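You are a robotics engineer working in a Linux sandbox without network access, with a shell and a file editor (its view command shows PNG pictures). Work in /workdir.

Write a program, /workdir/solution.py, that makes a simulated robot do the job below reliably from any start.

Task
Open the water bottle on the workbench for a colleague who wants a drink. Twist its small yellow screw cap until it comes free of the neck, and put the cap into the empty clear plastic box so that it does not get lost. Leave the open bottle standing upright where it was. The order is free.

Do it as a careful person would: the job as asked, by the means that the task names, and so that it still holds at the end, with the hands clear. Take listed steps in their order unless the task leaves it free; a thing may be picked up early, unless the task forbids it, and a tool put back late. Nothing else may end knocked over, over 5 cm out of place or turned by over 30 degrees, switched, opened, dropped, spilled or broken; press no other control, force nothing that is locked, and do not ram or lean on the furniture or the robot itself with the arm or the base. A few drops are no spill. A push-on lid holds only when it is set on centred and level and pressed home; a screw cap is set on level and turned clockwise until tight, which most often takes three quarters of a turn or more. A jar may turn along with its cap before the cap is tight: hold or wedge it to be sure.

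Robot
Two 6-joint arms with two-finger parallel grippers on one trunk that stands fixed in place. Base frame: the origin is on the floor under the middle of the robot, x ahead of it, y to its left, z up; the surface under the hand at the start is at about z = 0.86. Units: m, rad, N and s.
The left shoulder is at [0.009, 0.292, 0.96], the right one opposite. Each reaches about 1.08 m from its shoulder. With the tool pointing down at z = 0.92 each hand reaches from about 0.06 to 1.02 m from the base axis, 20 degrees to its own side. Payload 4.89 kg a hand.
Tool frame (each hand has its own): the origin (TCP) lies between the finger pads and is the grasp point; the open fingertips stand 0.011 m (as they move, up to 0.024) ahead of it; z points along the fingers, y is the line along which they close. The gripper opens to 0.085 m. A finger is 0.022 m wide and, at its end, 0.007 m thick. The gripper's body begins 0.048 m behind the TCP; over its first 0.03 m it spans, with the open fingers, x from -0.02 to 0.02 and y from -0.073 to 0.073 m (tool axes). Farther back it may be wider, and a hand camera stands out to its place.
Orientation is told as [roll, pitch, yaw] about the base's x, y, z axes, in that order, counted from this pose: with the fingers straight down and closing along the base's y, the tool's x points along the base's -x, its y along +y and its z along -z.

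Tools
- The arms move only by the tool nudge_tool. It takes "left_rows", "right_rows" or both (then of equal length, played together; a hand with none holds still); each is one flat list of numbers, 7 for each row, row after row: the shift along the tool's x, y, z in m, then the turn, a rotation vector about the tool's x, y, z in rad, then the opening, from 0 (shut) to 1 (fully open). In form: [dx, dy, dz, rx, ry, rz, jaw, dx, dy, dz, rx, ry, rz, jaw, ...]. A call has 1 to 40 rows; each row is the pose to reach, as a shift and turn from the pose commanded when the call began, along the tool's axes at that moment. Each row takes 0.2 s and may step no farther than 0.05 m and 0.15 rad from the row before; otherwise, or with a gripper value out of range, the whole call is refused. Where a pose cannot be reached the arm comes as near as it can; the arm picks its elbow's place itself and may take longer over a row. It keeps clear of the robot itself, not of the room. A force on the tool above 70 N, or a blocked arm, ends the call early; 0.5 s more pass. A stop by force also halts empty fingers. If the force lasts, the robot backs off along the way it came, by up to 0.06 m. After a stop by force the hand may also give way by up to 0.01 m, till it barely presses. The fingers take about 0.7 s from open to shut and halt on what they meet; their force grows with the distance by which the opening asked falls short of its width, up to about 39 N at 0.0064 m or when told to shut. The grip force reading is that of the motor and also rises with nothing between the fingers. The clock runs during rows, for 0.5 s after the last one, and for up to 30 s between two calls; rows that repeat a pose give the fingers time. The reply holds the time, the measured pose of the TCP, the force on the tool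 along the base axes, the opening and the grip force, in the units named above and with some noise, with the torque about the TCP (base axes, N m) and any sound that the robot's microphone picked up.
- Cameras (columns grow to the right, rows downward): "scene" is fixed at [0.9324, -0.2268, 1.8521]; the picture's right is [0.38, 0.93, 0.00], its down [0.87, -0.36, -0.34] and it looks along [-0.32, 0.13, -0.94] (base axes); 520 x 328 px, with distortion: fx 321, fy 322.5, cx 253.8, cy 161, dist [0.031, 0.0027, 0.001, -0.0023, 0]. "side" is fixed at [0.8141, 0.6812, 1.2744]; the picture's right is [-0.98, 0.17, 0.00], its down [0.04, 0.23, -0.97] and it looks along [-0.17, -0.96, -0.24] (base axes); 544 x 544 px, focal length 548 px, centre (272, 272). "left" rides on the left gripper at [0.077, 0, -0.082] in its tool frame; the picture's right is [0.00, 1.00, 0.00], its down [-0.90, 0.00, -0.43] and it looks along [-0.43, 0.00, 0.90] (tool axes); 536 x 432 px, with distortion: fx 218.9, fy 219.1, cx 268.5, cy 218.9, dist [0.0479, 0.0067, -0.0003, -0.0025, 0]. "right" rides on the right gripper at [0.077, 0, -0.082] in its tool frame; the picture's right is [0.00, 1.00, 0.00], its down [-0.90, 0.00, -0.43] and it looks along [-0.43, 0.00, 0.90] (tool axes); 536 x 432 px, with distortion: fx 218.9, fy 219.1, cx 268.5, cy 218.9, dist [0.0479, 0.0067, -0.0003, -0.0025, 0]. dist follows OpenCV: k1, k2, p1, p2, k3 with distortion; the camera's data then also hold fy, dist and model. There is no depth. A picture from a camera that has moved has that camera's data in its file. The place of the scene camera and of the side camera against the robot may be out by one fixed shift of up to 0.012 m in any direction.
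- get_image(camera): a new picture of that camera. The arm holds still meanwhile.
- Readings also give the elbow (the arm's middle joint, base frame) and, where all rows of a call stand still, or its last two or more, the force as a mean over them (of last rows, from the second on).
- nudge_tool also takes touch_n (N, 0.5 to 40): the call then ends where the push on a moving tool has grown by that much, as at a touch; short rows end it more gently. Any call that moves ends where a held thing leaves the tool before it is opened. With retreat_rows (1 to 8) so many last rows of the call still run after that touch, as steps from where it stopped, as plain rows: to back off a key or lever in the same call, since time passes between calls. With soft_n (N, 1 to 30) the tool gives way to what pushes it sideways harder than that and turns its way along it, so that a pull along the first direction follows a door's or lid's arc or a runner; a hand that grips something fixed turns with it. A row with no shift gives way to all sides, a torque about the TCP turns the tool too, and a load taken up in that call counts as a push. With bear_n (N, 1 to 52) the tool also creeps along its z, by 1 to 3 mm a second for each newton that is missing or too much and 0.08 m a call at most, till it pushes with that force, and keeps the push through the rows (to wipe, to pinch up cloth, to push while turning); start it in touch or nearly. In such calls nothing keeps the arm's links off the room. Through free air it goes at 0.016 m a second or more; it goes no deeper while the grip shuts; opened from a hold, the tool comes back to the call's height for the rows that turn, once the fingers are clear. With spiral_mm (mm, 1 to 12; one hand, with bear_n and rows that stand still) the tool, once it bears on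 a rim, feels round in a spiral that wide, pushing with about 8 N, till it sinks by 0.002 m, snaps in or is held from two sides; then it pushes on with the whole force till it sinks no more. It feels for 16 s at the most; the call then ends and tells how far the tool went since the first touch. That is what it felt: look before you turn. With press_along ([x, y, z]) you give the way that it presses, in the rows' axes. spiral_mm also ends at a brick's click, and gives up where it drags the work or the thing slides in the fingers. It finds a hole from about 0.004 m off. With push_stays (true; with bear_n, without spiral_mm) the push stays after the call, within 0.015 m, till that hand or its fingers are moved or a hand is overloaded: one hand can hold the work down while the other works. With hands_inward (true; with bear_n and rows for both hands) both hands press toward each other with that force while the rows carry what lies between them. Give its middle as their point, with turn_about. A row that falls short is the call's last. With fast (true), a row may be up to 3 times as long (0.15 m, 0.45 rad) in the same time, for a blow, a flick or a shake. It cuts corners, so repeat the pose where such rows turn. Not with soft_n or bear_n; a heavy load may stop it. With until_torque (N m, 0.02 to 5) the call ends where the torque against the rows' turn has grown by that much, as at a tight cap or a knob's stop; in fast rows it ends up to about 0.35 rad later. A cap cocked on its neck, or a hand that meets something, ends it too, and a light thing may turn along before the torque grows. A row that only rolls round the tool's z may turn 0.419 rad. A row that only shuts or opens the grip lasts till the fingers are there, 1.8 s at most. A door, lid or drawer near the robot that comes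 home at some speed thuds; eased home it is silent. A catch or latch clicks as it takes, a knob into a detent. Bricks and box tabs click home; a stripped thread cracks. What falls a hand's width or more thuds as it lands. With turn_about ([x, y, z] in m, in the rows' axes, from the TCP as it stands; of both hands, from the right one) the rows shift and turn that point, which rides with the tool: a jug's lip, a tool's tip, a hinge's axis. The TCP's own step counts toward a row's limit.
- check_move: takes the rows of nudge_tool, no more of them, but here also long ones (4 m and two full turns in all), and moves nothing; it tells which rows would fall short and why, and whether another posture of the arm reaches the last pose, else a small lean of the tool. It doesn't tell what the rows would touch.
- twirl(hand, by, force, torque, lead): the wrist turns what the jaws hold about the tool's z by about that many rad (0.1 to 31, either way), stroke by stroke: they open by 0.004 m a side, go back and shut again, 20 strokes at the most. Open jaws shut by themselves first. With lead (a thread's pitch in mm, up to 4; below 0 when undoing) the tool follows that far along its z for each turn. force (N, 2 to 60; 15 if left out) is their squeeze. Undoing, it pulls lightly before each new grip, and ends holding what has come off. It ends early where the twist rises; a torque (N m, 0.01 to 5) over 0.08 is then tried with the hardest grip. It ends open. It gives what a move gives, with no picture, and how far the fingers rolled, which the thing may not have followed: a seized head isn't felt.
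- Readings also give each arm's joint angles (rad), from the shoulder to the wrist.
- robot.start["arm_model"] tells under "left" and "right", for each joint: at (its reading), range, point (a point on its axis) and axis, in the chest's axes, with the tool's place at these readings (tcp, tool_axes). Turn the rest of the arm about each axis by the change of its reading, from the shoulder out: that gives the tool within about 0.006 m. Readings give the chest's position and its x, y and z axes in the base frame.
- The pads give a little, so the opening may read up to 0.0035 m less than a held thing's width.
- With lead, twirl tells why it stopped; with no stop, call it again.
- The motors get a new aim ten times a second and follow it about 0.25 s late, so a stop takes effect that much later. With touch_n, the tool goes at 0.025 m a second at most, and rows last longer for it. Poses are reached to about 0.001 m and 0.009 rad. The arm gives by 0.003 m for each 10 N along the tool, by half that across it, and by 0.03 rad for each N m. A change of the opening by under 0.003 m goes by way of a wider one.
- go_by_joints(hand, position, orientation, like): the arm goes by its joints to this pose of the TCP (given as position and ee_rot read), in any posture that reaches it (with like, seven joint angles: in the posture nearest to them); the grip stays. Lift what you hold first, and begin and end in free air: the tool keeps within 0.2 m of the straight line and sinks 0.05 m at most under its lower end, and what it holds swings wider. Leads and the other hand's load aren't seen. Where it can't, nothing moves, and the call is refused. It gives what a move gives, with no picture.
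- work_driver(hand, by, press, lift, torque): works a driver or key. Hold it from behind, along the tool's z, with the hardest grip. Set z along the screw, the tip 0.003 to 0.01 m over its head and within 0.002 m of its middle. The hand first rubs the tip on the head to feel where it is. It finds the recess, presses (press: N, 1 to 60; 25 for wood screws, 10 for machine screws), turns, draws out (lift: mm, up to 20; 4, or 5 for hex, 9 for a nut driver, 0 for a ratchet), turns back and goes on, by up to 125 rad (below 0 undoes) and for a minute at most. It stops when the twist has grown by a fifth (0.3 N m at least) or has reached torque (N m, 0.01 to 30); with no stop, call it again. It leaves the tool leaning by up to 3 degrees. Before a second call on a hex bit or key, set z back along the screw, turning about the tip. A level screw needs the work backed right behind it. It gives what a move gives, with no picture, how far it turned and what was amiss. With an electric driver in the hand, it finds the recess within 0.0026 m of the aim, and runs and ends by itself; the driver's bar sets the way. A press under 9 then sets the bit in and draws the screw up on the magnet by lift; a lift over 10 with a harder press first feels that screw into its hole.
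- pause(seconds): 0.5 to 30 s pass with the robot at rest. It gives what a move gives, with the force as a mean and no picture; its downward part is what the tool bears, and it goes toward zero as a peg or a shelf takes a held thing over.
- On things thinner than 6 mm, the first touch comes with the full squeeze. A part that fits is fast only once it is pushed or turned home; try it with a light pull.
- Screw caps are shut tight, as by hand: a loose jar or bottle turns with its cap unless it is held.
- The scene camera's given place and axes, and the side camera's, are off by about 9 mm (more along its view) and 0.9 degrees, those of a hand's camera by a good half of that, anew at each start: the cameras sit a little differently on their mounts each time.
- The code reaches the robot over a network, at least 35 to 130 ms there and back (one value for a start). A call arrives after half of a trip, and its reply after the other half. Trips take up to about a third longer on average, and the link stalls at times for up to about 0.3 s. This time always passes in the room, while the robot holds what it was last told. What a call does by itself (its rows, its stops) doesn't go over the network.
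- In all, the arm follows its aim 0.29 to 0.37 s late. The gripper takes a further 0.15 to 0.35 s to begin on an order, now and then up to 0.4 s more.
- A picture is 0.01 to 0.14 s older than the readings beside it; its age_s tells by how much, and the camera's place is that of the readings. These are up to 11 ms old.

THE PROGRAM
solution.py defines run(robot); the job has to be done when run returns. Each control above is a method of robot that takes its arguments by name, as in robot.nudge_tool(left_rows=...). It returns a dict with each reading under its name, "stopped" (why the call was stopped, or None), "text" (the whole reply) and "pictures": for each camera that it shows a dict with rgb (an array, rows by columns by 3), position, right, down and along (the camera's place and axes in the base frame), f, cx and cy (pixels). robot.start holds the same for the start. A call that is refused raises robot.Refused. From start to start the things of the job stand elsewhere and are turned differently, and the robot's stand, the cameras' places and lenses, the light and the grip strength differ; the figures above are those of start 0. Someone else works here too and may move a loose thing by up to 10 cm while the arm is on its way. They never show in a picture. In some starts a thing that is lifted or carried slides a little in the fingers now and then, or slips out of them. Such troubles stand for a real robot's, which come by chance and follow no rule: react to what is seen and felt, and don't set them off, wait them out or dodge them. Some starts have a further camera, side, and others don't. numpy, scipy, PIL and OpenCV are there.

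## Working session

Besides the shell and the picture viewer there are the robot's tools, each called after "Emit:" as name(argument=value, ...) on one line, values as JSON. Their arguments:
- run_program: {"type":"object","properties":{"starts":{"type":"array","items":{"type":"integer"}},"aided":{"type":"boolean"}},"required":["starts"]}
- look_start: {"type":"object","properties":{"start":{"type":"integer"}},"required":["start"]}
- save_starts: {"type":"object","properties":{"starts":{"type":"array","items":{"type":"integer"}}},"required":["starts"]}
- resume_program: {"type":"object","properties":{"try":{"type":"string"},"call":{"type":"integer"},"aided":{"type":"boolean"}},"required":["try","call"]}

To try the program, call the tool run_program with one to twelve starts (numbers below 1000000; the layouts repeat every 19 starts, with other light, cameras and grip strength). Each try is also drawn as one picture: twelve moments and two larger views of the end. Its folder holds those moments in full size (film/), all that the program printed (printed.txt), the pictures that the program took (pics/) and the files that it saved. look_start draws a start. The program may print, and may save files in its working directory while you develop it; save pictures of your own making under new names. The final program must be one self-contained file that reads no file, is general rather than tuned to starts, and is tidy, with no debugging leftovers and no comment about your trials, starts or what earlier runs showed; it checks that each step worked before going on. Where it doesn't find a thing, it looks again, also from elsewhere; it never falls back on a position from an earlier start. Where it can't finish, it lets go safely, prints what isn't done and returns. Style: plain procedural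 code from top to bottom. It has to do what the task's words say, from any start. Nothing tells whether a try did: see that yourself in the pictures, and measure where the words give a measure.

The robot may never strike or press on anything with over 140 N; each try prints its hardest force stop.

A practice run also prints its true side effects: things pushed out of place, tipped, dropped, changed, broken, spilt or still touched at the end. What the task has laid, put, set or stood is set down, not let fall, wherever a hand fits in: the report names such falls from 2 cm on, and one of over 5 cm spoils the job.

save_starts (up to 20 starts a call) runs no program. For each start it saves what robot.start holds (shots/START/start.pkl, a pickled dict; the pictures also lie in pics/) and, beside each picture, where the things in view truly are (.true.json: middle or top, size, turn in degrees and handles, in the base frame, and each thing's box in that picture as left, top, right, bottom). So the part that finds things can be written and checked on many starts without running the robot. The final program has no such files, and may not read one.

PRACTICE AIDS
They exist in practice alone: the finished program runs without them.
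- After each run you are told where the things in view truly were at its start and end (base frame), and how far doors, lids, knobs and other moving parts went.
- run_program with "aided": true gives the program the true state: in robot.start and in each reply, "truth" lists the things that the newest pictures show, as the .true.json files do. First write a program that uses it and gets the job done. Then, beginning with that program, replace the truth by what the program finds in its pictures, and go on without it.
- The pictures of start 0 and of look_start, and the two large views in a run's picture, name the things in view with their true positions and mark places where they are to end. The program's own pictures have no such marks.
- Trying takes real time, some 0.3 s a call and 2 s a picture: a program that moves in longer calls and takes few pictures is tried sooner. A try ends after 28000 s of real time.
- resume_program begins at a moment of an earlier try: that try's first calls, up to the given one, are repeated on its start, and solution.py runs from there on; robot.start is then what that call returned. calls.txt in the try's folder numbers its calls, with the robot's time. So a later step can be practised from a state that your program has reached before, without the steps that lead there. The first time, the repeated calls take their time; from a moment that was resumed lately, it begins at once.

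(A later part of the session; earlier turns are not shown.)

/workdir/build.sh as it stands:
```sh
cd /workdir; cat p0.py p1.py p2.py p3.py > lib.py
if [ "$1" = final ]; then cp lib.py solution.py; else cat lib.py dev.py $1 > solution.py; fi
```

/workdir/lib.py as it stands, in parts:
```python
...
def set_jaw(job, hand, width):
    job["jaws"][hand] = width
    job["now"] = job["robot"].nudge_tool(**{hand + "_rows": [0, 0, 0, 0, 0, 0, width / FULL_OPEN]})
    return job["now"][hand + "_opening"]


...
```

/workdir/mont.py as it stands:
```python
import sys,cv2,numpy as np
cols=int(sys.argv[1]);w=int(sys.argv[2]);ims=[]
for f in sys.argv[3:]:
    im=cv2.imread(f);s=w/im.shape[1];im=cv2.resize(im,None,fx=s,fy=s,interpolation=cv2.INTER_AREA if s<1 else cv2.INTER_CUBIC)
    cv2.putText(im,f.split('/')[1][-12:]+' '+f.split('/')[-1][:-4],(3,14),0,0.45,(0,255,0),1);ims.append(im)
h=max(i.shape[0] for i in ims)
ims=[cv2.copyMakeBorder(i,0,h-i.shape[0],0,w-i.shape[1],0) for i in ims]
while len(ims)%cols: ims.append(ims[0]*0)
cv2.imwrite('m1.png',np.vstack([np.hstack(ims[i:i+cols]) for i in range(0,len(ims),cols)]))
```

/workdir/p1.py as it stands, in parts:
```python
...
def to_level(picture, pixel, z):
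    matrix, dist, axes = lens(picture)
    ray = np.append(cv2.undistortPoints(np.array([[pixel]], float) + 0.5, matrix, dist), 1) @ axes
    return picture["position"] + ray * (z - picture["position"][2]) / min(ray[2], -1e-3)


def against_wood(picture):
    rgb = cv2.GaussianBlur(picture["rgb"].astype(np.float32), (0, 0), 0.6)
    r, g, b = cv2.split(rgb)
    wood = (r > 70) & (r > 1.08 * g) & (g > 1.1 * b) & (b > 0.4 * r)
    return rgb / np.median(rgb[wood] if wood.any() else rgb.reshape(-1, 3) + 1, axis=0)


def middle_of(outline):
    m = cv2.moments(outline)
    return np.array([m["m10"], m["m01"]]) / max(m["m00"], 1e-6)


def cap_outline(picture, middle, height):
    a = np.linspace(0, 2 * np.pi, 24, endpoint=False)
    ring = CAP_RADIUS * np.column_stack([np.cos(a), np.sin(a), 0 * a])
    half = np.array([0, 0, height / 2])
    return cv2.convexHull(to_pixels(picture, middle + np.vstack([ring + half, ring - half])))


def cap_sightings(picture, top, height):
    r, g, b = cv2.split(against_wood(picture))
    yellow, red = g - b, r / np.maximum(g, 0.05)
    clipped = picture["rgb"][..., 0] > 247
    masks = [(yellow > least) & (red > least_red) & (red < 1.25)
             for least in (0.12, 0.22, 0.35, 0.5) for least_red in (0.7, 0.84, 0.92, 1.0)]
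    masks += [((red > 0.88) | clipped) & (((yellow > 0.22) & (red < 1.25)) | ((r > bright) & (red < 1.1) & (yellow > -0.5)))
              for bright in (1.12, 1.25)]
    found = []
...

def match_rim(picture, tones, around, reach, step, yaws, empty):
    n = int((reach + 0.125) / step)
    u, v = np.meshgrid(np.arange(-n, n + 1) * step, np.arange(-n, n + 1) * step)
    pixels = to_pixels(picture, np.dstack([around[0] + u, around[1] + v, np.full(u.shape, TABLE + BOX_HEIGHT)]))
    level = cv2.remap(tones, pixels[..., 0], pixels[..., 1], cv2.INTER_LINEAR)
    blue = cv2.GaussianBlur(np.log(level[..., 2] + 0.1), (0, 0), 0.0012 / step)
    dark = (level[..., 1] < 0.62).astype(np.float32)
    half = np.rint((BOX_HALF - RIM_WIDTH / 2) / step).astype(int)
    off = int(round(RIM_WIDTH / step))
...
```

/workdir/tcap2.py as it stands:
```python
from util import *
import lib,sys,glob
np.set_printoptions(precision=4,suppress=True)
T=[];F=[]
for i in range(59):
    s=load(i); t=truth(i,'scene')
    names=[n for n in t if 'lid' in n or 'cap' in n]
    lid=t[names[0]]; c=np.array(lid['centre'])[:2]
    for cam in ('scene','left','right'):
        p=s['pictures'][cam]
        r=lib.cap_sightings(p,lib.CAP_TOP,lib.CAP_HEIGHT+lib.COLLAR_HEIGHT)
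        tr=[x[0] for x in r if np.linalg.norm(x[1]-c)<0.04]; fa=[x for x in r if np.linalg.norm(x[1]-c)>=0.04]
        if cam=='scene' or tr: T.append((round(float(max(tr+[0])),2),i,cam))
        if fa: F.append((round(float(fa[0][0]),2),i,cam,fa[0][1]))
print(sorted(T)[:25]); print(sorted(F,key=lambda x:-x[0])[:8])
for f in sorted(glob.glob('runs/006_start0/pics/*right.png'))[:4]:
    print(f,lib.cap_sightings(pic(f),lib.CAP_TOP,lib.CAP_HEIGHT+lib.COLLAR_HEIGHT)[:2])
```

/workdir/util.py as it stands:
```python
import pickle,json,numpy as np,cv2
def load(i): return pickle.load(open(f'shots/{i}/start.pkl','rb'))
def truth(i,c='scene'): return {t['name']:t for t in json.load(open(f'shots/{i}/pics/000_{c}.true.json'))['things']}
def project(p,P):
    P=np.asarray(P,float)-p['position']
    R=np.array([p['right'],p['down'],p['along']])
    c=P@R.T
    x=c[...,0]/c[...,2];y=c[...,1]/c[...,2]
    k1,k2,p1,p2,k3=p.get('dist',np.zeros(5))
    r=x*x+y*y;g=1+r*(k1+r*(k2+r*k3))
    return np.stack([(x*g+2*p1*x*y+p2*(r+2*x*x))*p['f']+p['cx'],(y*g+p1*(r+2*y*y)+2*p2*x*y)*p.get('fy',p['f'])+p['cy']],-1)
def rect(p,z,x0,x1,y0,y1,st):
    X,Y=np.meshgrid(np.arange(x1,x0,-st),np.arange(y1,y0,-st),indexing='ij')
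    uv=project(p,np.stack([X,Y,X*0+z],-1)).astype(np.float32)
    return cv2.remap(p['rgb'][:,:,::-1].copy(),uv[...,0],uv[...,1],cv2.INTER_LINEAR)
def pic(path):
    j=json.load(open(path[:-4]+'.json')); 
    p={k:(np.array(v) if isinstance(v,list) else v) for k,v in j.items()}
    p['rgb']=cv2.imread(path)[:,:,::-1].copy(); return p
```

View /workdir/m1.png

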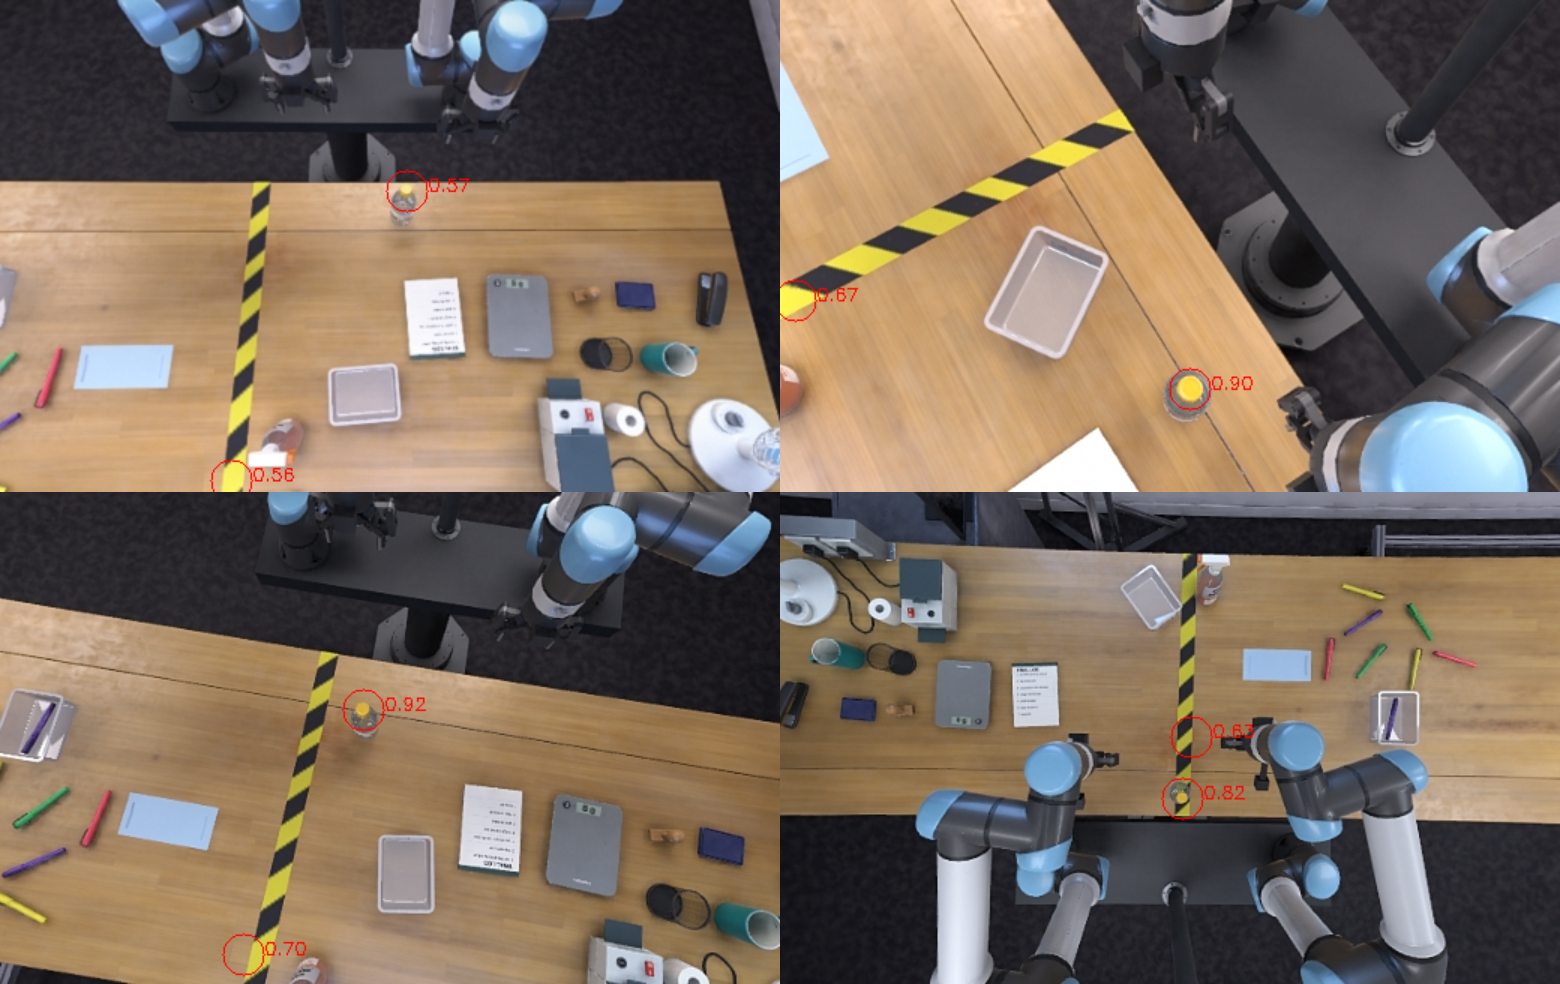

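```bash
cd /workdir && python3 - <<'E'
s=open('p1.py').read()
old=s[s.index("def cap_sightings"):s.index("def match_rim")]
new='''def yellow_blobs(yellow, red, bright, clipped):
    """The pixels (column, row) of each yellow patch, cut out by many limits. A glaring top counts as yellow too."""
    masks = [(yellow > least) & (red > least_red) & (red < 1.25)
             for least in (0.12, 0.22, 0.35, 0.5) for least_red in (0.7, 0.84, 0.92, 1.0)]
    masks += [((red > 0.88) | clipped) & (((yellow > 0.22) & (red < 1.25)) | ((bright > least) & (red < 1.1) & (yellow > -0.5)))
              for least in (1.12, 1.25)]
    for mask in masks:
        mask = cv2.morphologyEx(mask.astype(np.uint8), cv2.MORPH_OPEN, np.ones((2, 2), np.uint8))
        _, labels, stats, _ = cv2.connectedComponentsWithStats(mask, connectivity=4)
        for k in 1 + np.flatnonzero((stats[1:, 4] > 20) & (stats[1:, 4] < 9000)):
            x, y, w, h, _ = stats[k]
            yield np.argwhere(labels[y:y + h, x:x + w] == k)[:, ::-1] + [x, y]


def cap_sightings(picture, top, height):
    """Yellow patches shaped like a cap whose top is at this level: (score, [x, y]), the best first."""
    r, g, b = cv2.split(against_wood(picture))
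    yellow, red, clipped = g - b, r / np.maximum(g, 0.05), picture["rgb"][..., 0] > 247
    found = []
    for pixels in yellow_blobs(yellow, red, r, clipped):
        inside = pixels[:, 1], pixels[:, 0]
        depth = np.percentile(yellow[inside], 80)
        blob = cv2.convexHull(np.vstack([pixels + d for d in ((.4, 0), (-.4, 0), (0, .4), (0, -.4))]).astype(np.float32))
        seen = middle_of(blob)
        place = to_level(picture, seen, top - height / 2)
        if depth < 0.1 or np.hypot(place[0], place[1]) > 1.3:
            continue
        place = to_level(picture, 2 * seen - middle_of(cap_outline(picture, place, height)), top - height / 2)
        outline = cap_outline(picture, place, height)
        shared, size = cv2.intersectConvexConvex(blob, outline)[0], cv2.contourArea(blob)
        fit = shared / (size + cv2.contourArea(outline) - shared) * min(1.0, len(pixels) / size / 0.85)
        shaded = ~clipped[inside]
        hue = np.median(red[inside][shaded] if shaded.mean() > 0.15 else red[inside])
        ring = (seen + 1.4 * (outline - seen)).astype(np.float32)
        around = cv2.remap(yellow, ring[..., 0], ring[..., 1], cv2.INTER_LINEAR, borderValue=2)
        found.append((fit * np.interp(hue, [0.8, 0.94, 1.15, 1.25], [0.6, 1, 1, 0.6]) * np.interp(depth, [0.1, 0.35], [0.6, 1])
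                      * np.interp(np.mean(around > 0.6 * depth), [0.25, 0.6], [1, 0.6]), place[:2]))
    kept = []
    for score, place in sorted(found, key=lambda sighting: -sighting[0]):
        if score > 0.3 and all(np.linalg.norm(place - p) > 0.02 for _, p in kept):
            kept.append((score, place))
    return kept


'''
open('p1.py','w').write(s.replace(old,new))
E
sh build.sh; time python3 tcap2.py | head -2; python3 tlow.py
```

```text
[(0.34, 10, 'right'), (0.39, 19, 'left'), (0.39, 29, 'right'), (0.44, 41, 'right'), (0.47, 44, 'left'), (0.52, 21, 'right'), (0.53, 50, 'right'), (0.56, 55, 'right'), (0.57, 56, 'scene'), (0.58, 0, 'right'), (0.58, 34, 'right'), (0.59, 1, 'right'), (0.59, 10, 'left'), (0.62, 14, 'left'), (0.64, 38, 'right'), (0.66, 42, 'left'), (0.66, 57, 'right'), (0.68, 43, 'right'), (0.74, 11, 'left'), (0.76, 24, 'right'), (0.76, 51, 'right'), (0.79, 25, 'left'), (0.8, 52, 'right'), (0.82, 1, 'left'), (0.82, 22, 'scene')]
[(0.66, 21, 'scene', array([ 0.5203, -0.1441])), (0.62, 24, 'scene', array([ 1.1101, -0.2704])), (0.61, 5, 'left', array([ 0.8328, -0.1141])), (0.6, 38, 'scene', array([ 0.6207, -0.2087])), (0.59, 22, 'scene', array([ 0.4625, -0.013 ])), (0.59, 23, 'scene', array([ 0.5162, -0.2129])), (0.59, 26, 'scene', array([ 0.6944, -0.1832])), (0.59, 37, 'right', array([ 0.8277, -0.1609]))]
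281 [0.6604 0.831  0.8519 0.882  0.9003 0.9464]
real	0m13.033s
user	0m13.056s
sys	0m1.474s
```

Emit:
run_program(starts=[31,32,33,34,35,36,37,56,1003,20417,333333,987654])

```text
start 31: the program ran to its end; ended at 120 s after 56 calls; force stops 0; side effects: none; picture: runs/010_start31/film.png
truly, at the start (base frame, m): water bottle middle [0.578, -0.072, 0.966], turned -153.0 degrees; lid middle [0.578, -0.072, 1.07], turned -153.0 degrees; plastic box middle [0.68, 0.082, 0.893], turned 76.0 degrees
truly, at the end (base frame, m): water bottle middle [0.578, -0.071, 0.966], turned -153.0 degrees; lid middle [0.679, 0.085, 0.87], turned -17.0 degrees; plastic box middle [0.68, 0.082, 0.893], turned 76.0 degrees
truly, parts that move: spray trigger turns from 0 (shut) to 17 (open) degrees: -0 at the start, -0 to -0 on the way, -0 at the end; kitchen scale tare button slides from 0 (shut) to 2 (open) mm: -0 at the start, -0 to -0 on the way, -0 at the end
Done: the bottle stands open and its cap lies in the box.

start 32: the program ran to its end; ended at 123 s after 55 calls; force stops 0; side effects: none; picture: runs/010_start32/film.png
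truly, at the start (base frame, m): water bottle middle [0.579, -0.16, 0.966], turned -42.0 degrees; lid middle [0.579, -0.16, 1.07], turned -42.0 degrees; plastic box middle [0.746, -0.162, 0.893], turned -86.0 degrees
truly, at the end (base frame, m): water bottle middle [0.579, -0.16, 0.966], turned -42.0 degrees; lid middle [0.745, -0.163, 0.87], turned -169.0 degrees; plastic box middle [0.746, -0.162, 0.893], turned -86.0 degrees
truly, parts that move: spray trigger turns from 0 (shut) to 17 (open) degrees: -0 at the start, -0 to -0 on the way, -0 at the end
Done: the bottle stands open and its cap lies in the box.

start 33: the program ran to its end; ended at 130 s after 56 calls; force stops 0; side effects: none; picture: runs/010_start33/film.png
truly, at the start (base frame, m): water bottle middle [0.54, -0.124, 0.966], turned 98.0 degrees; lid middle [0.54, -0.124, 1.07], turned 98.0 degrees; plastic box middle [0.702, -0.114, 0.893], turned -50.0 degrees
truly, at the end (base frame, m): water bottle middle [0.54, -0.124, 0.966], turned 98.0 degrees; lid middle [0.698, -0.112, 0.87], turned -73.0 degrees; plastic box middle [0.702, -0.114, 0.893], turned -51.0 degrees
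truly, parts that move: spray trigger turns from 0 (shut) to 17 (open) degrees: -0 at the start, -0 to -0 on the way, -0 at the end
Done: the bottle stands open and its cap lies in the box.

start 34: the program ran to its end; ended at 141 s after 62 calls; force stops 0; side effects: none; picture: runs/010_start34/film.png
truly, at the start (base frame, m): water bottle middle [0.547, -0.081, 0.966], turned 19.0 degrees; lid middle [0.547, -0.081, 1.07], turned 19.0 degrees; plastic box middle [0.887, -0.04, 0.893], turned -124.0 degrees
truly, at the end (base frame, m): water bottle middle [0.547, -0.082, 0.966], turned 18.0 degrees; lid middle [0.875, -0.058, 0.87], turned -46.0 degrees; plastic box middle [0.887, -0.04, 0.893], turned -124.0 degrees
truly, parts that move: spray trigger turns from 0 (shut) to 17 (open) degrees: -0 at the start, -0 to -0 on the way, -0 at the end
Done: the bottle stands open and its cap lies in the box.

start 35: the program ran to its end; ended at 124 s after 57 calls; force stops 0; side effects: none; picture: runs/010_start35/film.png
truly, at the start (base frame, m): water bottle middle [0.509, -0.164, 0.966], turned -74.0 degrees; lid middle [0.509, -0.164, 1.07], turned -74.0 degrees; plastic box middle [0.509, 0.243, 0.893], turned 45.0 degrees
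truly, at the end (base frame, m): water bottle middle [0.509, -0.165, 0.966], turned -75.0 degrees; lid middle [0.508, 0.242, 0.87], turned 131.0 degrees; plastic box middle [0.509, 0.243, 0.893], turned 45.0 degrees
truly, parts that move: spray trigger turns from 0 (shut) to 17 (open) degrees: -0 at the start, -0 to -0 on the way, -0 at the end; kitchen scale tare button slides from 0 (shut) to 2 (open) mm: -0 at the start, -0 to -0 on the way, -0 at the end
Done: the bottle stands open and its cap lies in the box.

start 36: the program ran to its end; ended at 234 s after 97 calls; force stops 0; side effects: none; picture: runs/010_start36/film.png
truly, at the start (base frame, m): water bottle middle [0.736, -0.122, 0.966], turned -114.0 degrees; lid middle [0.736, -0.122, 1.07], turned -114.0 degrees; plastic box middle [0.969, -0.004, 0.893], turned -91.0 degrees
truly, at the end (base frame, m): water bottle middle [0.736, -0.122, 0.966], turned -114.0 degrees; lid middle [0.991, 0.008, 0.87], turned 105.0 degrees; plastic box middle [0.969, -0.004, 0.893], turned -91.0 degrees
truly, parts that move: spray trigger turns from 0 (shut) to 17 (open) degrees: -0 at the start, -0 to -0 on the way, -0 at the end; kitchen scale tare button slides from 0 (shut) to 2 (open) mm: -0 at the start, -0 to -0 on the way, -0 at the end
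Done: the bottle stands open and its cap lies in the box.

start 37: the program ran to its end; ended at 134 s after 54 calls; force stops 0; side effects: none; picture: runs/010_start37/film.png
truly, at the start (base frame, m): water bottle middle [0.508, 0.195, 0.966], turned -4.0 degrees; lid middle [0.508, 0.195, 1.07], turned -4.0 degrees; plastic box middle [0.987, 0.091, 0.893], turned -176.0 degrees
truly, at the end (base frame, m): water bottle middle [0.508, 0.196, 0.966], turned -4.0 degrees; lid middle [0.991, 0.094, 0.87], turned 19.0 degrees; plastic box middle [0.987, 0.091, 0.893], turned -176.0 degrees
truly, parts that move: kitchen scale tare button slides from 0 (shut) to 2 (open) mm: -0 at the start, -0 to -0 on the way, -0 at the end; spray trigger turns from 0 (shut) to 17 (open) degrees: -0 at the start, -0 to -0 on the way, -0 at the end
Done: the bottle stands open and its cap lies in the box.

start 56: the program ran to its end; ended at 193 s after 87 calls; force stops 0; side effects: none; picture: runs/010_start56/film.png
truly, at the start (base frame, m): water bottle middle [0.508, 0.195, 0.966], turned -4.0 degrees; lid middle [0.508, 0.195, 1.07], turned -4.0 degrees; plastic box middle [0.987, 0.091, 0.893], turned -176.0 degrees
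truly, at the end (base frame, m): water bottle middle [0.508, 0.195, 0.966], turned -4.0 degrees; lid middle [0.991, 0.096, 0.87], turned -56.0 degrees; plastic box middle [0.987, 0.091, 0.893], turned -176.0 degrees
truly, parts that move: kitchen scale tare button slides from 0 (shut) to 2 (open) mm: -0 at the start, -0 to -0 on the way, -0 at the end; spray trigger turns from 0 (shut) to 17 (open) degrees: -0 at the start, -0 to -0 on the way, -0 at the end
Done: the bottle stands open and its cap lies in the box.

start 1003: the program ran to its end; ended at 123 s after 57 calls; force stops 0; side effects: none; picture: runs/010_start1003/film.png
truly, at the start (base frame, m): water bottle middle [0.547, -0.081, 0.966], turned 19.0 degrees; lid middle [0.547, -0.081, 1.07], turned 19.0 degrees; plastic box middle [0.887, -0.04, 0.893], turned -124.0 degrees
truly, at the end (base frame, m): water bottle middle [0.547, -0.083, 0.966], turned 18.0 degrees; lid middle [0.873, -0.056, 0.87], turned -126.0 degrees; plastic box middle [0.887, -0.04, 0.893], turned -124.0 degrees
truly, parts that move: spray trigger turns from 0 (shut) to 17 (open) degrees: -0 at the start, -0 to -0 on the way, -0 at the end
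Done: the bottle stands open and its cap lies in the box.

start 20417: the program ran to its end; ended at 123 s after 57 calls; force stops 0; side effects: none; picture: runs/010_start20417/film.png
truly, at the start (base frame, m): water bottle middle [0.566, -0.123, 0.966], turned -98.0 degrees; lid middle [0.566, -0.123, 1.07], turned -98.0 degrees; plastic box middle [0.805, -0.185, 0.893], turned 53.0 degrees
truly, at the end (base frame, m): water bottle middle [0.566, -0.124, 0.966], turned -99.0 degrees; lid middle [0.804, -0.186, 0.87], turned 75.0 degrees; plastic box middle [0.805, -0.185, 0.893], turned 53.0 degrees
truly, parts that move: spray trigger turns from 0 (shut) to 17 (open) degrees: -0 at the start, -0 to -0 on the way, -0 at the end
Done: the bottle stands open and its cap lies in the box.

start 333333: the program ran to its end; ended at 126 s after 57 calls; force stops 0; side effects: none; picture: runs/010_start333333/film.png
truly, at the start (base frame, m): water bottle middle [0.509, -0.164, 0.966], turned -74.0 degrees; lid middle [0.509, -0.164, 1.07], turned -74.0 degrees; plastic box middle [0.509, 0.243, 0.893], turned 45.0 degrees
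truly, at the end (base frame, m): water bottle middle [0.509, -0.165, 0.966], turned -75.0 degrees; lid middle [0.51, 0.241, 0.87], turned 131.0 degrees; plastic box middle [0.509, 0.243, 0.893], turned 45.0 degrees
truly, parts that move: spray trigger turns from 0 (shut) to 17 (open) degrees: -0 at the start, -0 to -0 on the way, -0 at the end; kitchen scale tare button slides from 0 (shut) to 2 (open) mm: -0 at the start, -0 to -0 on the way, -0 at the end; third drawer cabinet drawer slides from 0 (shut) to 395 (open) mm: 0 at the start, 0 to 0 on the way, 0 at the end
Done: the bottle stands open and its cap lies in the box.

start 987654: the program ran to its end; ended at 144 s after 68 calls; force stops 0; side effects: none; picture: runs/010_start987654/film.png
truly, at the start (base frame, m): water bottle middle [0.547, -0.081, 0.966], turned 19.0 degrees; lid middle [0.547, -0.081, 1.07], turned 19.0 degrees; plastic box middle [0.887, -0.04, 0.893], turned -124.0 degrees
truly, at the end (base frame, m): water bottle middle [0.547, -0.081, 0.966], turned 18.0 degrees; lid middle [0.876, -0.063, 0.87], turned -152.0 degrees; plastic box middle [0.887, -0.04, 0.893], turned -124.0 degrees
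truly, parts that move: spray trigger turns from 0 (shut) to 17 (open) degrees: -0 at the start, -0 to -0 on the way, -0 at the end
Done: the bottle stands open and its cap lies in the box.
```

```bash
cd /workdir && cat > brief.sh <<'E'
# short view of a run's log
grep -v "look \[\|plan_hold\|set_jaw.*0.0850\|box_moved" $1/log.txt | sed -e 's/stopped in row \([0-9]*\).*asked;[^p]*pose now l* */touch row \1 /' -e 's/\]\], \[0\.[0-9]*, .*\]\]\]/]] ../' -e 's/  */ /g' | cut -c1-${2:-125}
E
sh brief.sh runs/010_start36 | sed -n '/> lay_aside/,/> let_go/p' | head -75; echo ======; sh brief.sh runs/010_start56 | sed -n '1,/> unscrew/p' | grep -v "move \[" | head -50;  echo ======; sh brief.sh runs/010_start987654 | grep -v "move \[\|set_jaw" | head -60
```

```text
> lay_aside [right]
t=106.6 move [right] -> None pos [0.726, 0.0765, 0.9885] F [-0.5, -0.4, -0.4] open 0.0312
t=112.0 move [right] {'touch_n': 4} -> touch row 23 pos [0.73, 0.064, 0.8858] F [0.2, -0.5, 0.2] open 0.0312
t=113.5 set_jaw [right, 0.0440] -> 0.0443 pos [0.7299, 0.064, 0.8858] F [0.2, 0.6, -0.5] open 0.0443
t=115.8 move [right] -> None pos [0.7274, 0.0778, 0.9885] F [-0.2, -0.3, 0.5] open 0.0443
t=115.8 set_down -> True 
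t=115.8 lay_aside -> None 
> find_loose_cap [right, []]
t=115.8 cap_sightings -> [[0.9328, [0.7281 0.0625]]] 
t=115.8 box_sighting -> [0.2321, [0.8586 0.0598 0.4625]] 
t=115.8 find_loose_cap -> [0.7281 0.0625] 
> pick_up [[0.7281 0.0625]]
t=122.7 move [right] -> None pos [0.3814, -0.5025, 1.2682] F [0.4, 0.4, -0.2] open 0.0443
t=123.9 move [right] -> None pos [0.3806, -0.5003, 1.2703] F [-0.1, -0.1, 0.4] open 0.0443
t=125.4 set_jaw [left, 0.0580] -> 0.0584 pos [0.3801, 0.5003, 1.27] F [0.1, 0.4, -0.3] open 0.0584
t=130.1 move [left] -> None pos [0.7289, 0.064, 0.9864] F [-0.2, 0.4, 0.7] open 0.0584
t=130.1 box_sighting -> [0.3493, [0.8333 0.0543 1.5097]] 
t=130.1 cap_sightings -> [[0.9703, [0.7292 0.0617]] .. 
t=131.5 move [left] -> None pos [0.7287, 0.0607, 0.9859] F [-0.7, -0.9, -1.0] open 0.0584
t=136.9 move [left] {'touch_n': 4} -> touch row 24 pos [0.7288, 0.0606, 0.8793] F [0.0, 0.2, 0.3] open 0.0584
t=138.0 move [left] -> None pos [0.7295, 0.0618, 0.8844] F [1.0, 0.0, -0.4] open 0.0584
t=140.1 set_jaw [left, 0] -> 0.0314 pos [0.7296, 0.0616, 0.8845] F [0.2, 0.5, 0.5] open 0.0314
t=142.5 move [left] -> None pos [0.7288, 0.0631, 0.9865] F [-0.2, 1.0, 0.0] open 0.0314
t=142.5 pick_up -> left 
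t=142.5 box_sighting -> [1.0000, [0.959 0.0247 1.5446]] 
> put_in_box [left]
 ! nudge_tool ['heard: thud', 'stopped in row 18 (left hand): the held thing left the tool; the commanded pose is now the mea
t=149.3 move [left] -> stopped in row 18 (left hand): the held thing left the tool; the commanded pose is now the measured on
t=149.3 put_in_box -> False 
> find_loose_cap [left, []]
t=149.3 cap_sightings -> [[0.9435, [0.8713 0.012 ]] .. 
t=149.3 box_sighting -> [0.9274, [ 0.9734 -0.0042 1.5184]] 
t=149.3 find_loose_cap -> [0.8713 0.012 ] 
> pick_up [[0.8713 0.012 ]]
t=152.7 set_jaw [left, 0.0580] -> 0.0585 pos [0.8939, 0.034, 0.9893] F [-1.8, 0.2, -0.2] open 0.0585
t=161.5 move [left] -> None pos [0.8532, 0.0115, 0.9886] F [-0.1, 0.0, 0.6] open 0.0585
t=161.5 box_sighting -> [0.5565, [0.9466 0.0226 0. ]] 
t=161.5 cap_sightings -> [[0.5969, [0.8616 0.0118]] .. 
t=162.9 move [left] -> None pos [0.85, 0.0117, 0.9884] F [0.6, 0.0, 0.1] open 0.0585
t=162.9 box_sighting -> [0.4679, [ 0.963 -0.0021 1.5446]] 
t=162.9 cap_sightings -> [[0.5355, [0.8606 0.0115]] .. 
t=162.9 pick_up -> None 
> find_loose_cap [left, [[0.8713 0.012 ]]]
t=162.9 cap_sightings -> [[0.5357, [0.8606 0.0115]] .. 
t=162.9 cap_sightings -> [[0.6705, [0.8651 0.0451]] .. 
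t=162.9 box_sighting -> [0.9441, [0.959 0.0246 1.5708]] 
t=162.9 find_loose_cap -> [0.8651 0.0451] 
> pick_up [[0.8651 0.0451]]
t=166.1 set_jaw [left, 0.0580] -> 0.0585 pos [0.85, 0.0117, 0.9884] F [-0.5, -0.3, -0.1] open 0.0585
t=174.9 move [left] -> None pos [0.8645, 0.0515, 0.9871] F [0.9, -0.3, -0.6] open 0.0585
t=174.9 box_sighting -> [0.8223, [ 0.9693 -0.0022 1.5708]] 
t=174.9 cap_sightings -> [[0.9343, [0.8714 0.0118]]] 
t=185.6 move [left] -> None pos [0.8172, 0.013, 0.988] F [0.1, -0.2, 0.3] open 0.0585
t=186.8 move [left] -> None pos [0.8169, 0.0118, 0.9893] F [0.3, 0.3, 0.4] open 0.0585
t=186.8 box_sighting -> [0.9517, [ 0.9693 -0.0022 1.5446]] 
t=186.8 cap_sightings -> [[0.9187, [0.8691 0.0117]]] 
t=188.2 move [left] -> None pos [0.8162, 0.0113, 0.9903] F [-0.9, 0.0, -0.4] open 0.0585
t=194.0 move [left] {'touch_n': 4} -> touch row 26 pos [0.8605, 0.0112, 0.8826] F [0.6, 0.6, 0.1] open 0.0585
t=195.1 move [left] -> None pos [0.8573, 0.0121, 0.8876] F [-1.1, -0.5, 0.4] open 0.0585
t=196.7 set_jaw [left, 0] -> 0.0311 pos [0.8571, 0.0122, 0.8886] F [-0.5, 0.5, -0.1] open 0.0311
t=199.2 move [left] -> None pos [0.8158, 0.0112, 0.9896] F [1.0, -0.8, -0.7] open 0.0311
t=199.2 pick_up -> left 
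t=199.2 box_sighting -> [1.0000, [0.9589 0.0247 1.5446]] 
> put_in_box [left]
t=213.2 move [left] -> None pos [0.9462, -0.0032, 0.9894] F [-0.4, 0.6, 0.6] open 0.0311
t=213.2 box_sighting -> [0.8642, [ 0.9734 -0.0022 1.5446]] 
t=215.4 move [left] -> None pos [0.9608, 0.0098, 0.9904] F [0.0, -0.2, 0.3] open 0.0311
t=215.4 box_sighting -> [0.8119, [ 0.9734 -0.0042 1.5446]] 
t=220.5 move [left] {'touch_n': 4} -> touch row 21 pos [0.9833, 0.0015, 0.9009] F [0.9, 0.2, 0.8] open 0.0311
t=221.9 set_jaw [left, 0.0440] -> 0.0447 pos [0.9828, 0.0014, 0.9008] F [0.9, 0.1, 0.7] open 0.0447
t=224.2 move [left] -> None pos [0.9601, 0.0086, 0.9898] F [-0.9, 0.2, -0.2] open 0.0447
t=224.2 set_down -> True 
t=224.2 put_in_box -> True 
> find_loose_cap [left, [[0.8713 0.012 ]]]
t=224.2 cap_sightings -> [[0.9279, [0.9933 0.012 ]]] 
======
> find_bottle []
t=0.0 cap_sightings -> [[0.5642, [0.5078 0.1865]] .. 
t=0.0 cap_sightings -> [[0.9552, [0.5104 0.198 ]] .. 
t=0.0 find_bottle -> None 
> find_box []
t=0.0 box_sighting -> [0.9656, [0.9738 0.08 0.0611]] 
t=0.0 find_box -> None 
t=0.0 choose_twister -> left 
t=10.8 cap_sightings -> [[0.9671, [0.5109 0.1987]]] 
t=17.0 cap_sightings -> [[0.9442, [0.5038 0.1964]]] 
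t=20.7 cap_sightings -> [[0.9600, [0.508 0.1999]]] 
t=25.7 cap_sightings -> [[0.9643, [0.5123 0.1951]] .. 
t=29.4 cap_sightings -> [[0.9451, [0.5087 0.1906]]] 
t=29.4 box_sighting -> [0.0363, [0.8184 0.106 0.576 ]] 
t=29.4 box_sighting -> [0.2396, [0.9862 0.0839 0.0524]] 
t=29.4 box_sighting -> [0.2425, [0.986 0.0906 0.0785]] 
t=29.4 box_sighting -> [0.0241, [0.8174 0.0483 1.2915]] 
t=29.4 gauge_cap -> True bottle [0.5082 0.1955] shift [ 0.0027 -0.0036 0. ]
> take_hold [right]
t=35.9 cap_sightings -> [[0.7362, [0.4984 0.1886]]] 
t=35.9 gauge_camera -> None bottle [0.5082 0.1955] shift [-0.003 0.0004 -0.0005]
t=35.9 box_sighting -> [0.9656, [0.9738 0.08 0.0611]] 
t=35.9 cap_sightings -> [[0.8939, [0.5084 0.1951]]] 
t=40.3 cap_sightings -> [[0.9376, [0.5085 0.195 ]]] 
t=44.3 cap_sightings -> [[0.9458, [0.5084 0.1954]]] 
t=45.8 set_jaw [right, 0.0700] -> 0.0706 pos [0.5046, 0.1933, 0.9714] F [0.0, -0.3, -0.4] open 0.0706
t=47.8 set_jaw [right, 0] -> 0.0596 pos [0.5044, 0.193, 0.9719] F [-0.3, -0.4, -0.2] open 0.0596
t=47.8 take_hold -> True 
> unscrew [left]
======
> find_bottle []
t=0.0 cap_sightings -> [[0.9008, [ 0.5435 -0.0629]] .. 
t=0.0 find_bottle -> None 
> find_box []
t=0.0 box_sighting -> [0.9934, [ 0.8792 -0.0247 0.9599]] 
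t=0.0 find_box -> None 
t=0.0 choose_twister -> right 
t=9.1 cap_sightings -> [[0.9659, [ 0.5465 -0.0736]] .. 
t=14.1 cap_sightings -> [[0.9447, [ 0.5405 -0.0868]] .. 
t=17.8 cap_sightings -> [[0.9530, [ 0.5409 -0.0757]] .. 
t=21.7 cap_sightings -> [[0.9677, [ 0.5519 -0.0762]] .. 
t=25.3 cap_sightings -> [[0.9401, [ 0.5518 -0.0871]] .. 
t=25.3 box_sighting -> [0.1718, [ 0.7287 0.0148 -0.0524]] 
t=25.3 box_sighting -> [0.6632, [ 0.8872 -0.0455 0.9861]] 
t=25.3 box_sighting -> [0.5305, [ 0.8856 -0.0442 0.9861]] 
t=25.3 box_sighting -> [0.1808, [ 0.7797 -0.1104 0.1222]] 
t=25.3 gauge_cap -> True bottle [ 0.5463 -0.0816] shift [ 0.0032 -0.0072 0. ]
> take_hold [left]
t=31.5 cap_sightings -> [[0.8449, [ 0.5431 -0.0771]]] 
t=31.5 gauge_camera -> None bottle [ 0.5463 -0.0816] shift [-0.0012 -0.0023 -0.0002]
t=31.5 box_sighting -> [0.9938, [ 0.8791 -0.0247 0.9599]] 
t=31.5 cap_sightings -> [[0.9495, [ 0.5461 -0.0818]] .. 
t=34.7 cap_sightings -> [[0.9528, [ 0.5462 -0.0818]] .. 
t=37.6 cap_sightings -> [[0.9516, [ 0.5462 -0.0819]] .. 
t=41.3 take_hold -> True 
> unscrew [right]
t=41.3 cap_sightings -> [[0.9352, [ 0.5465 -0.0825]] .. 
 ! twirl ['fingers rolled: -5.76', 'strokes: 3', 'stopped: it has come off its thread and is still held'] [[0.1, 0.0, 0.1], 0
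t=84.7 unscrew -> None 
> leave_bottle []
t=89.3 collar_seen -> True 
t=92.8 leave_bottle -> True 
t=98.4 box_sighting -> [0.9937, [ 0.8791 -0.0247 0.9599]] 
> put_in_box [right]
 ! nudge_tool ['heard: thud', 'stopped in row 15 (right hand): the held thing left the tool; the commanded pose is now the me
t=103.0 put_in_box -> False 
> find_loose_cap [right, []]
t=103.0 cap_sightings -> [[0.8417, [ 0.7813 -0.1561]]] 
t=103.0 box_sighting -> [0.9940, [ 0.8889 -0.0467 0.9599]] 
t=103.0 find_loose_cap -> [ 0.7813 -0.1561] 
> pick_up [[ 0.7813 -0.1561]]
t=109.5 box_sighting -> [0.5860, [ 0.8867 -0.0425 0.9861]] 
t=109.5 cap_sightings -> [[0.9113, [ 0.781 -0.1531]] .. 
t=121.8 pick_up -> right 
t=121.8 box_sighting -> [0.9916, [ 0.8791 -0.0247 0.9599]] 
> put_in_box [right]
t=125.2 box_sighting -> [0.8313, [ 0.8856 -0.0444 0.9861]] 
t=135.0 set_down -> True 
t=135.0 put_in_box -> True 
> find_loose_cap [right, []]
t=135.0 cap_sightings -> [[0.7868, [ 0.8795 -0.0585]]] 
t=135.0 box_sighting -> [0.8692, [ 0.8867 -0.0426 0.9599]] 
t=135.0 find_loose_cap -> [ 0.8795 -0.0585] 
> let_go []
t=144.2 let_go -> None 
```

```bash
cd /workdir && sh brief.sh runs/010_start56 | sed -n '/> unscrew/,$p' | grep -v "set_jaw" | head -70; ls runs/010_start36/pics | grep png | tail -16 | tr '\n' ' '
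```

```text
> unscrew [left]
t=47.8 cap_sightings -> [[0.9491, [0.5084 0.1959]]] 
t=52.9 move [left] -> None pos [0.509, 0.1963, 1.1364] F [0.6, 0.3, 0.5] open 0.0852
t=58.1 move [left] {'touch_n': 3} -> touch row 14 pos [0.5076, 0.1937, 1.1004] F [-0.3, -0.5, 1.0] open 0.0
t=59.2 move [left] -> None pos [0.5088, 0.1955, 1.1073] F [0.2, -0.2, 0.0] open 0.0
t=62.7 move [left] {'touch_n': 6} -> None pos [0.5075, 0.1966, 1.087] F [-0.3, -0.4, -0.8] open 0.0487
 ! twirl ['fingers rolled: -5.76', 'strokes: 3', 'stopped: it has come off its thread and is still held'] [[0.7, 0.0, -0.5], 
t=93.2 move [left] {'touch_n': 8} -> None pos [0.5089, 0.1956, 1.1362] F [-0.9, 0.2, 0.2] open 0.0316
t=93.2 unscrew -> None 
> leave_bottle []
t=98.2 move [right] -> None pos [0.4393, 0.1487, 1.009] F [-0.6, -0.2, -0.7] open 0.0846
t=98.2 collar_seen -> True 
t=100.8 move [right] -> None pos [0.3937, 0.1182, 1.1617] F [0.4, 0.7, -0.4] open 0.0846
t=101.9 move [right] -> None pos [0.3966, 0.1184, 1.1643] F [-1.0, 0.1, -0.6] open 0.0846
t=101.9 leave_bottle -> True 
t=106.9 move [right] -> None pos [0.3804, -0.5004, 1.2676] F [0.0, 0.2, -0.2] open 0.0846
t=108.0 move [right] -> None pos [0.3806, -0.4995, 1.2707] F [0.3, -0.3, 0.3] open 0.0846
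t=108.0 box_sighting -> [0.9646, [0.9738 0.08 0.0873]] 
> put_in_box [left]
 ! nudge_tool ['heard: thud', 'stopped in row 17 (left hand): the held thing left the tool; the commanded pose is now the mea
t=119.9 move [left] -> stopped in row 17 (left hand): the held thing left the tool; the commanded pose is now the measured on
t=119.9 put_in_box -> False 
> find_loose_cap [left, []]
t=119.9 cap_sightings -> [[0.9456, [0.9127 0.0869]] .. 
t=119.9 box_sighting -> [0.9566, [0.989 0.0958 0.0611]] 
t=119.9 find_loose_cap -> [0.9127 0.0869] 
> pick_up [[0.9127 0.0869]]
t=126.8 move [left] -> None pos [0.8526, 0.0867, 0.9894] F [0.0, -0.4, -0.1] open 0.0581
t=126.8 box_sighting -> [0.8562, [0.989 0.0938 0.0262]] 
t=126.8 cap_sightings -> [[0.9753, [0.9113 0.0865]] .. 
t=128.1 move [left] -> None pos [0.8514, 0.0867, 0.9894] F [-0.1, 0.0, 0.2] open 0.0581
t=133.9 move [left] {'touch_n': 4} -> touch row 26 pos [0.9002, 0.0874, 0.8847] F [0.9, -0.4, 2.1] open 0.0581
t=135.1 move [left] -> None pos [0.8978, 0.0868, 0.8908] F [-0.9, -0.5, -0.4] open 0.0581
t=139.2 move [left] -> None pos [0.8492, 0.0844, 0.9902] F [-0.4, -0.1, 0.5] open 0.0
t=139.2 pick_up -> left 
> find_loose_cap [left, []]
t=139.2 cap_sightings -> [[0.4061, [ 1.1373 -0.2215]]] 
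t=139.2 cap_sightings -> [[0.5167, [ 0.4177 -0.2315]] .. 
t=139.2 cap_sightings -> [[0.4094, [ 1.1367 -0.2211]]] 
t=139.2 cap_sightings -> [[0.8545, [0.8517 0.0761]] .. 
t=139.2 box_sighting -> [0.1130, [0.8585 0.0252 0.6283]] 
t=139.2 find_loose_cap -> [0.8517 0.0761] 
> pick_up [[0.8517 0.0761]]
t=150.2 move [left] -> None pos [0.852, 0.0774, 0.9852] F [-0.5, 0.4, 0.6] open 0.0584
t=150.2 box_sighting -> [0.5492, [0.9853 0.0914 0.0611]] 
t=150.2 cap_sightings -> [[0.9733, [0.8657 0.0893]] .. 
t=151.5 move [left] -> None pos [0.8653, 0.0909, 0.9866] F [-0.2, 0.7, -0.2] open 0.0584
t=151.5 box_sighting -> [0.4825, [0.9878 0.0833 0.0611]] 
t=151.5 cap_sightings -> [[0.9728, [0.8649 0.0893]]] 
t=152.9 move [left] -> None pos [0.8655, 0.0881, 0.9855] F [0.0, -0.3, 0.0] open 0.0584
t=158.2 move [left] {'touch_n': 4} -> touch row 24 pos [0.8638, 0.0882, 0.8791] F [-0.3, -0.2, 1.1] open 0.0584
t=159.3 move [left] -> None pos [0.8648, 0.0883, 0.8844] F [-0.1, -0.1, -0.3] open 0.0584
t=163.4 move [left] -> None pos [0.8647, 0.0904, 0.9859] F [-1.2, -0.4, 0.0] open 0.0318
t=163.4 pick_up -> left 
t=163.4 box_sighting -> [0.9269, [0.9738 0.08 0.0611]] 
> put_in_box [left]
t=172.5 move [left] -> None pos [0.9596, 0.0955, 0.9896] F [0.9, 0.2, 0.6] open 0.0318
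t=172.5 box_sighting -> [0.8638, [0.9872 0.0937 0.0349]] 
t=178.0 move [left] {'touch_n': 4} -> touch row 24 pos [0.9805, 0.0965, 0.8915] F [-0.3, 0.1, 1.2] open 0.0318
t=182.1 move [left] -> None pos [0.9588, 0.0965, 0.9893] F [-0.2, 0.0, -1.1] open 0.0439
t=182.1 set_down -> True 
t=182.1 put_in_box -> True 
> find_loose_cap [left, []]
t=182.1 cap_sightings -> [[0.9678, [0.9914 0.0967]]] 
t=182.1 box_sighting -> [0.8818, [0.9872 0.0937 0.0349]] 
t=182.1 find_loose_cap -> [0.9914 0.0967] 
> let_go []
t=191.7 move [left] -> None pos [0.3788, 0.4997, 1.2661] F [0.3, -0.4, -0.3] open 0.0584
t=192.8 move [left] -> None pos [0.3799, 0.5, 1.2709] F [-1.2, -0.6, -0.5] open 0.0584
t=192.8 let_go -> None 
057_scene.png 058_scene.png 064_right.png 071_left.png 078_scene.png 080_left.png 085_left.png 087_left.png 088_left.png 089_scene.png 093_left.png 098_left.png 105_scene.png 109_left.png 111_left.png 115_left.png 
```

```bash
cd /workdir && ls runs/010_start56/pics | grep png | tail -14 | tr '\n' ' '; grep -n "set_jaw" runs/010_start56/log.txt | sed -n 7,14p | cut -c1-140; python3 mont.py 3 536 runs/010_start36/pics/{080,085,093}_left.png $(ls runs/010_start56/pics/*left.png | tail -8 | head -3)
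```

```text
037_left.png 056_right.png 063_scene.png 067_left.png 071_left.png 078_left.png 079_scene.png 080_left.png 081_right.png 085_left.png 087_left.png 094_scene.png 097_left.png 102_left.png 81:t=94.8 set_jaw [right, 0.0670]  -> 0.0667  pos [0.5045, 0.1931, 0.9718] F [0.4, -0.1, 0.0] open 0.0667
82:t=96.1 set_jaw [right, 0.0850]  -> 0.0846  pos [0.5045, 0.193, 0.9718] F [0.4, 0.4, -0.4] open 0.0846
105:t=123.2 set_jaw [left, 0.0580]  -> 0.0581  pos [0.8757, 0.0996, 1.0395] F [0.6, 0.9, 0.6] open 0.0581
114:t=136.6 set_jaw [left, 0]  -> 0.0306  pos [0.8977, 0.0869, 0.8906] F [-0.1, 1.0, 0.1] open 0.0306
130:t=143.0 set_jaw [left, 0.0580]  -> 0.0584  pos [0.8493, 0.0844, 0.9901] F [0.6, -0.2, -0.2] open 0.0584
144:t=161.1 set_jaw [left, 0]  -> 0.0318  pos [0.8648, 0.0883, 0.8845] F [-0.1, 0.1, 0.1] open 0.0318
156:t=179.7 set_jaw [left, 0.0440]  -> 0.0439  pos [0.9805, 0.0965, 0.8915] F [-0.3, 0.4, 0.6] open 0.0439
167:t=183.6 set_jaw [left, 0.0580]  -> 0.0584  pos [0.9588, 0.0966, 0.9894] F [-0.1, -0.4, 0.4] open 0.0584
```

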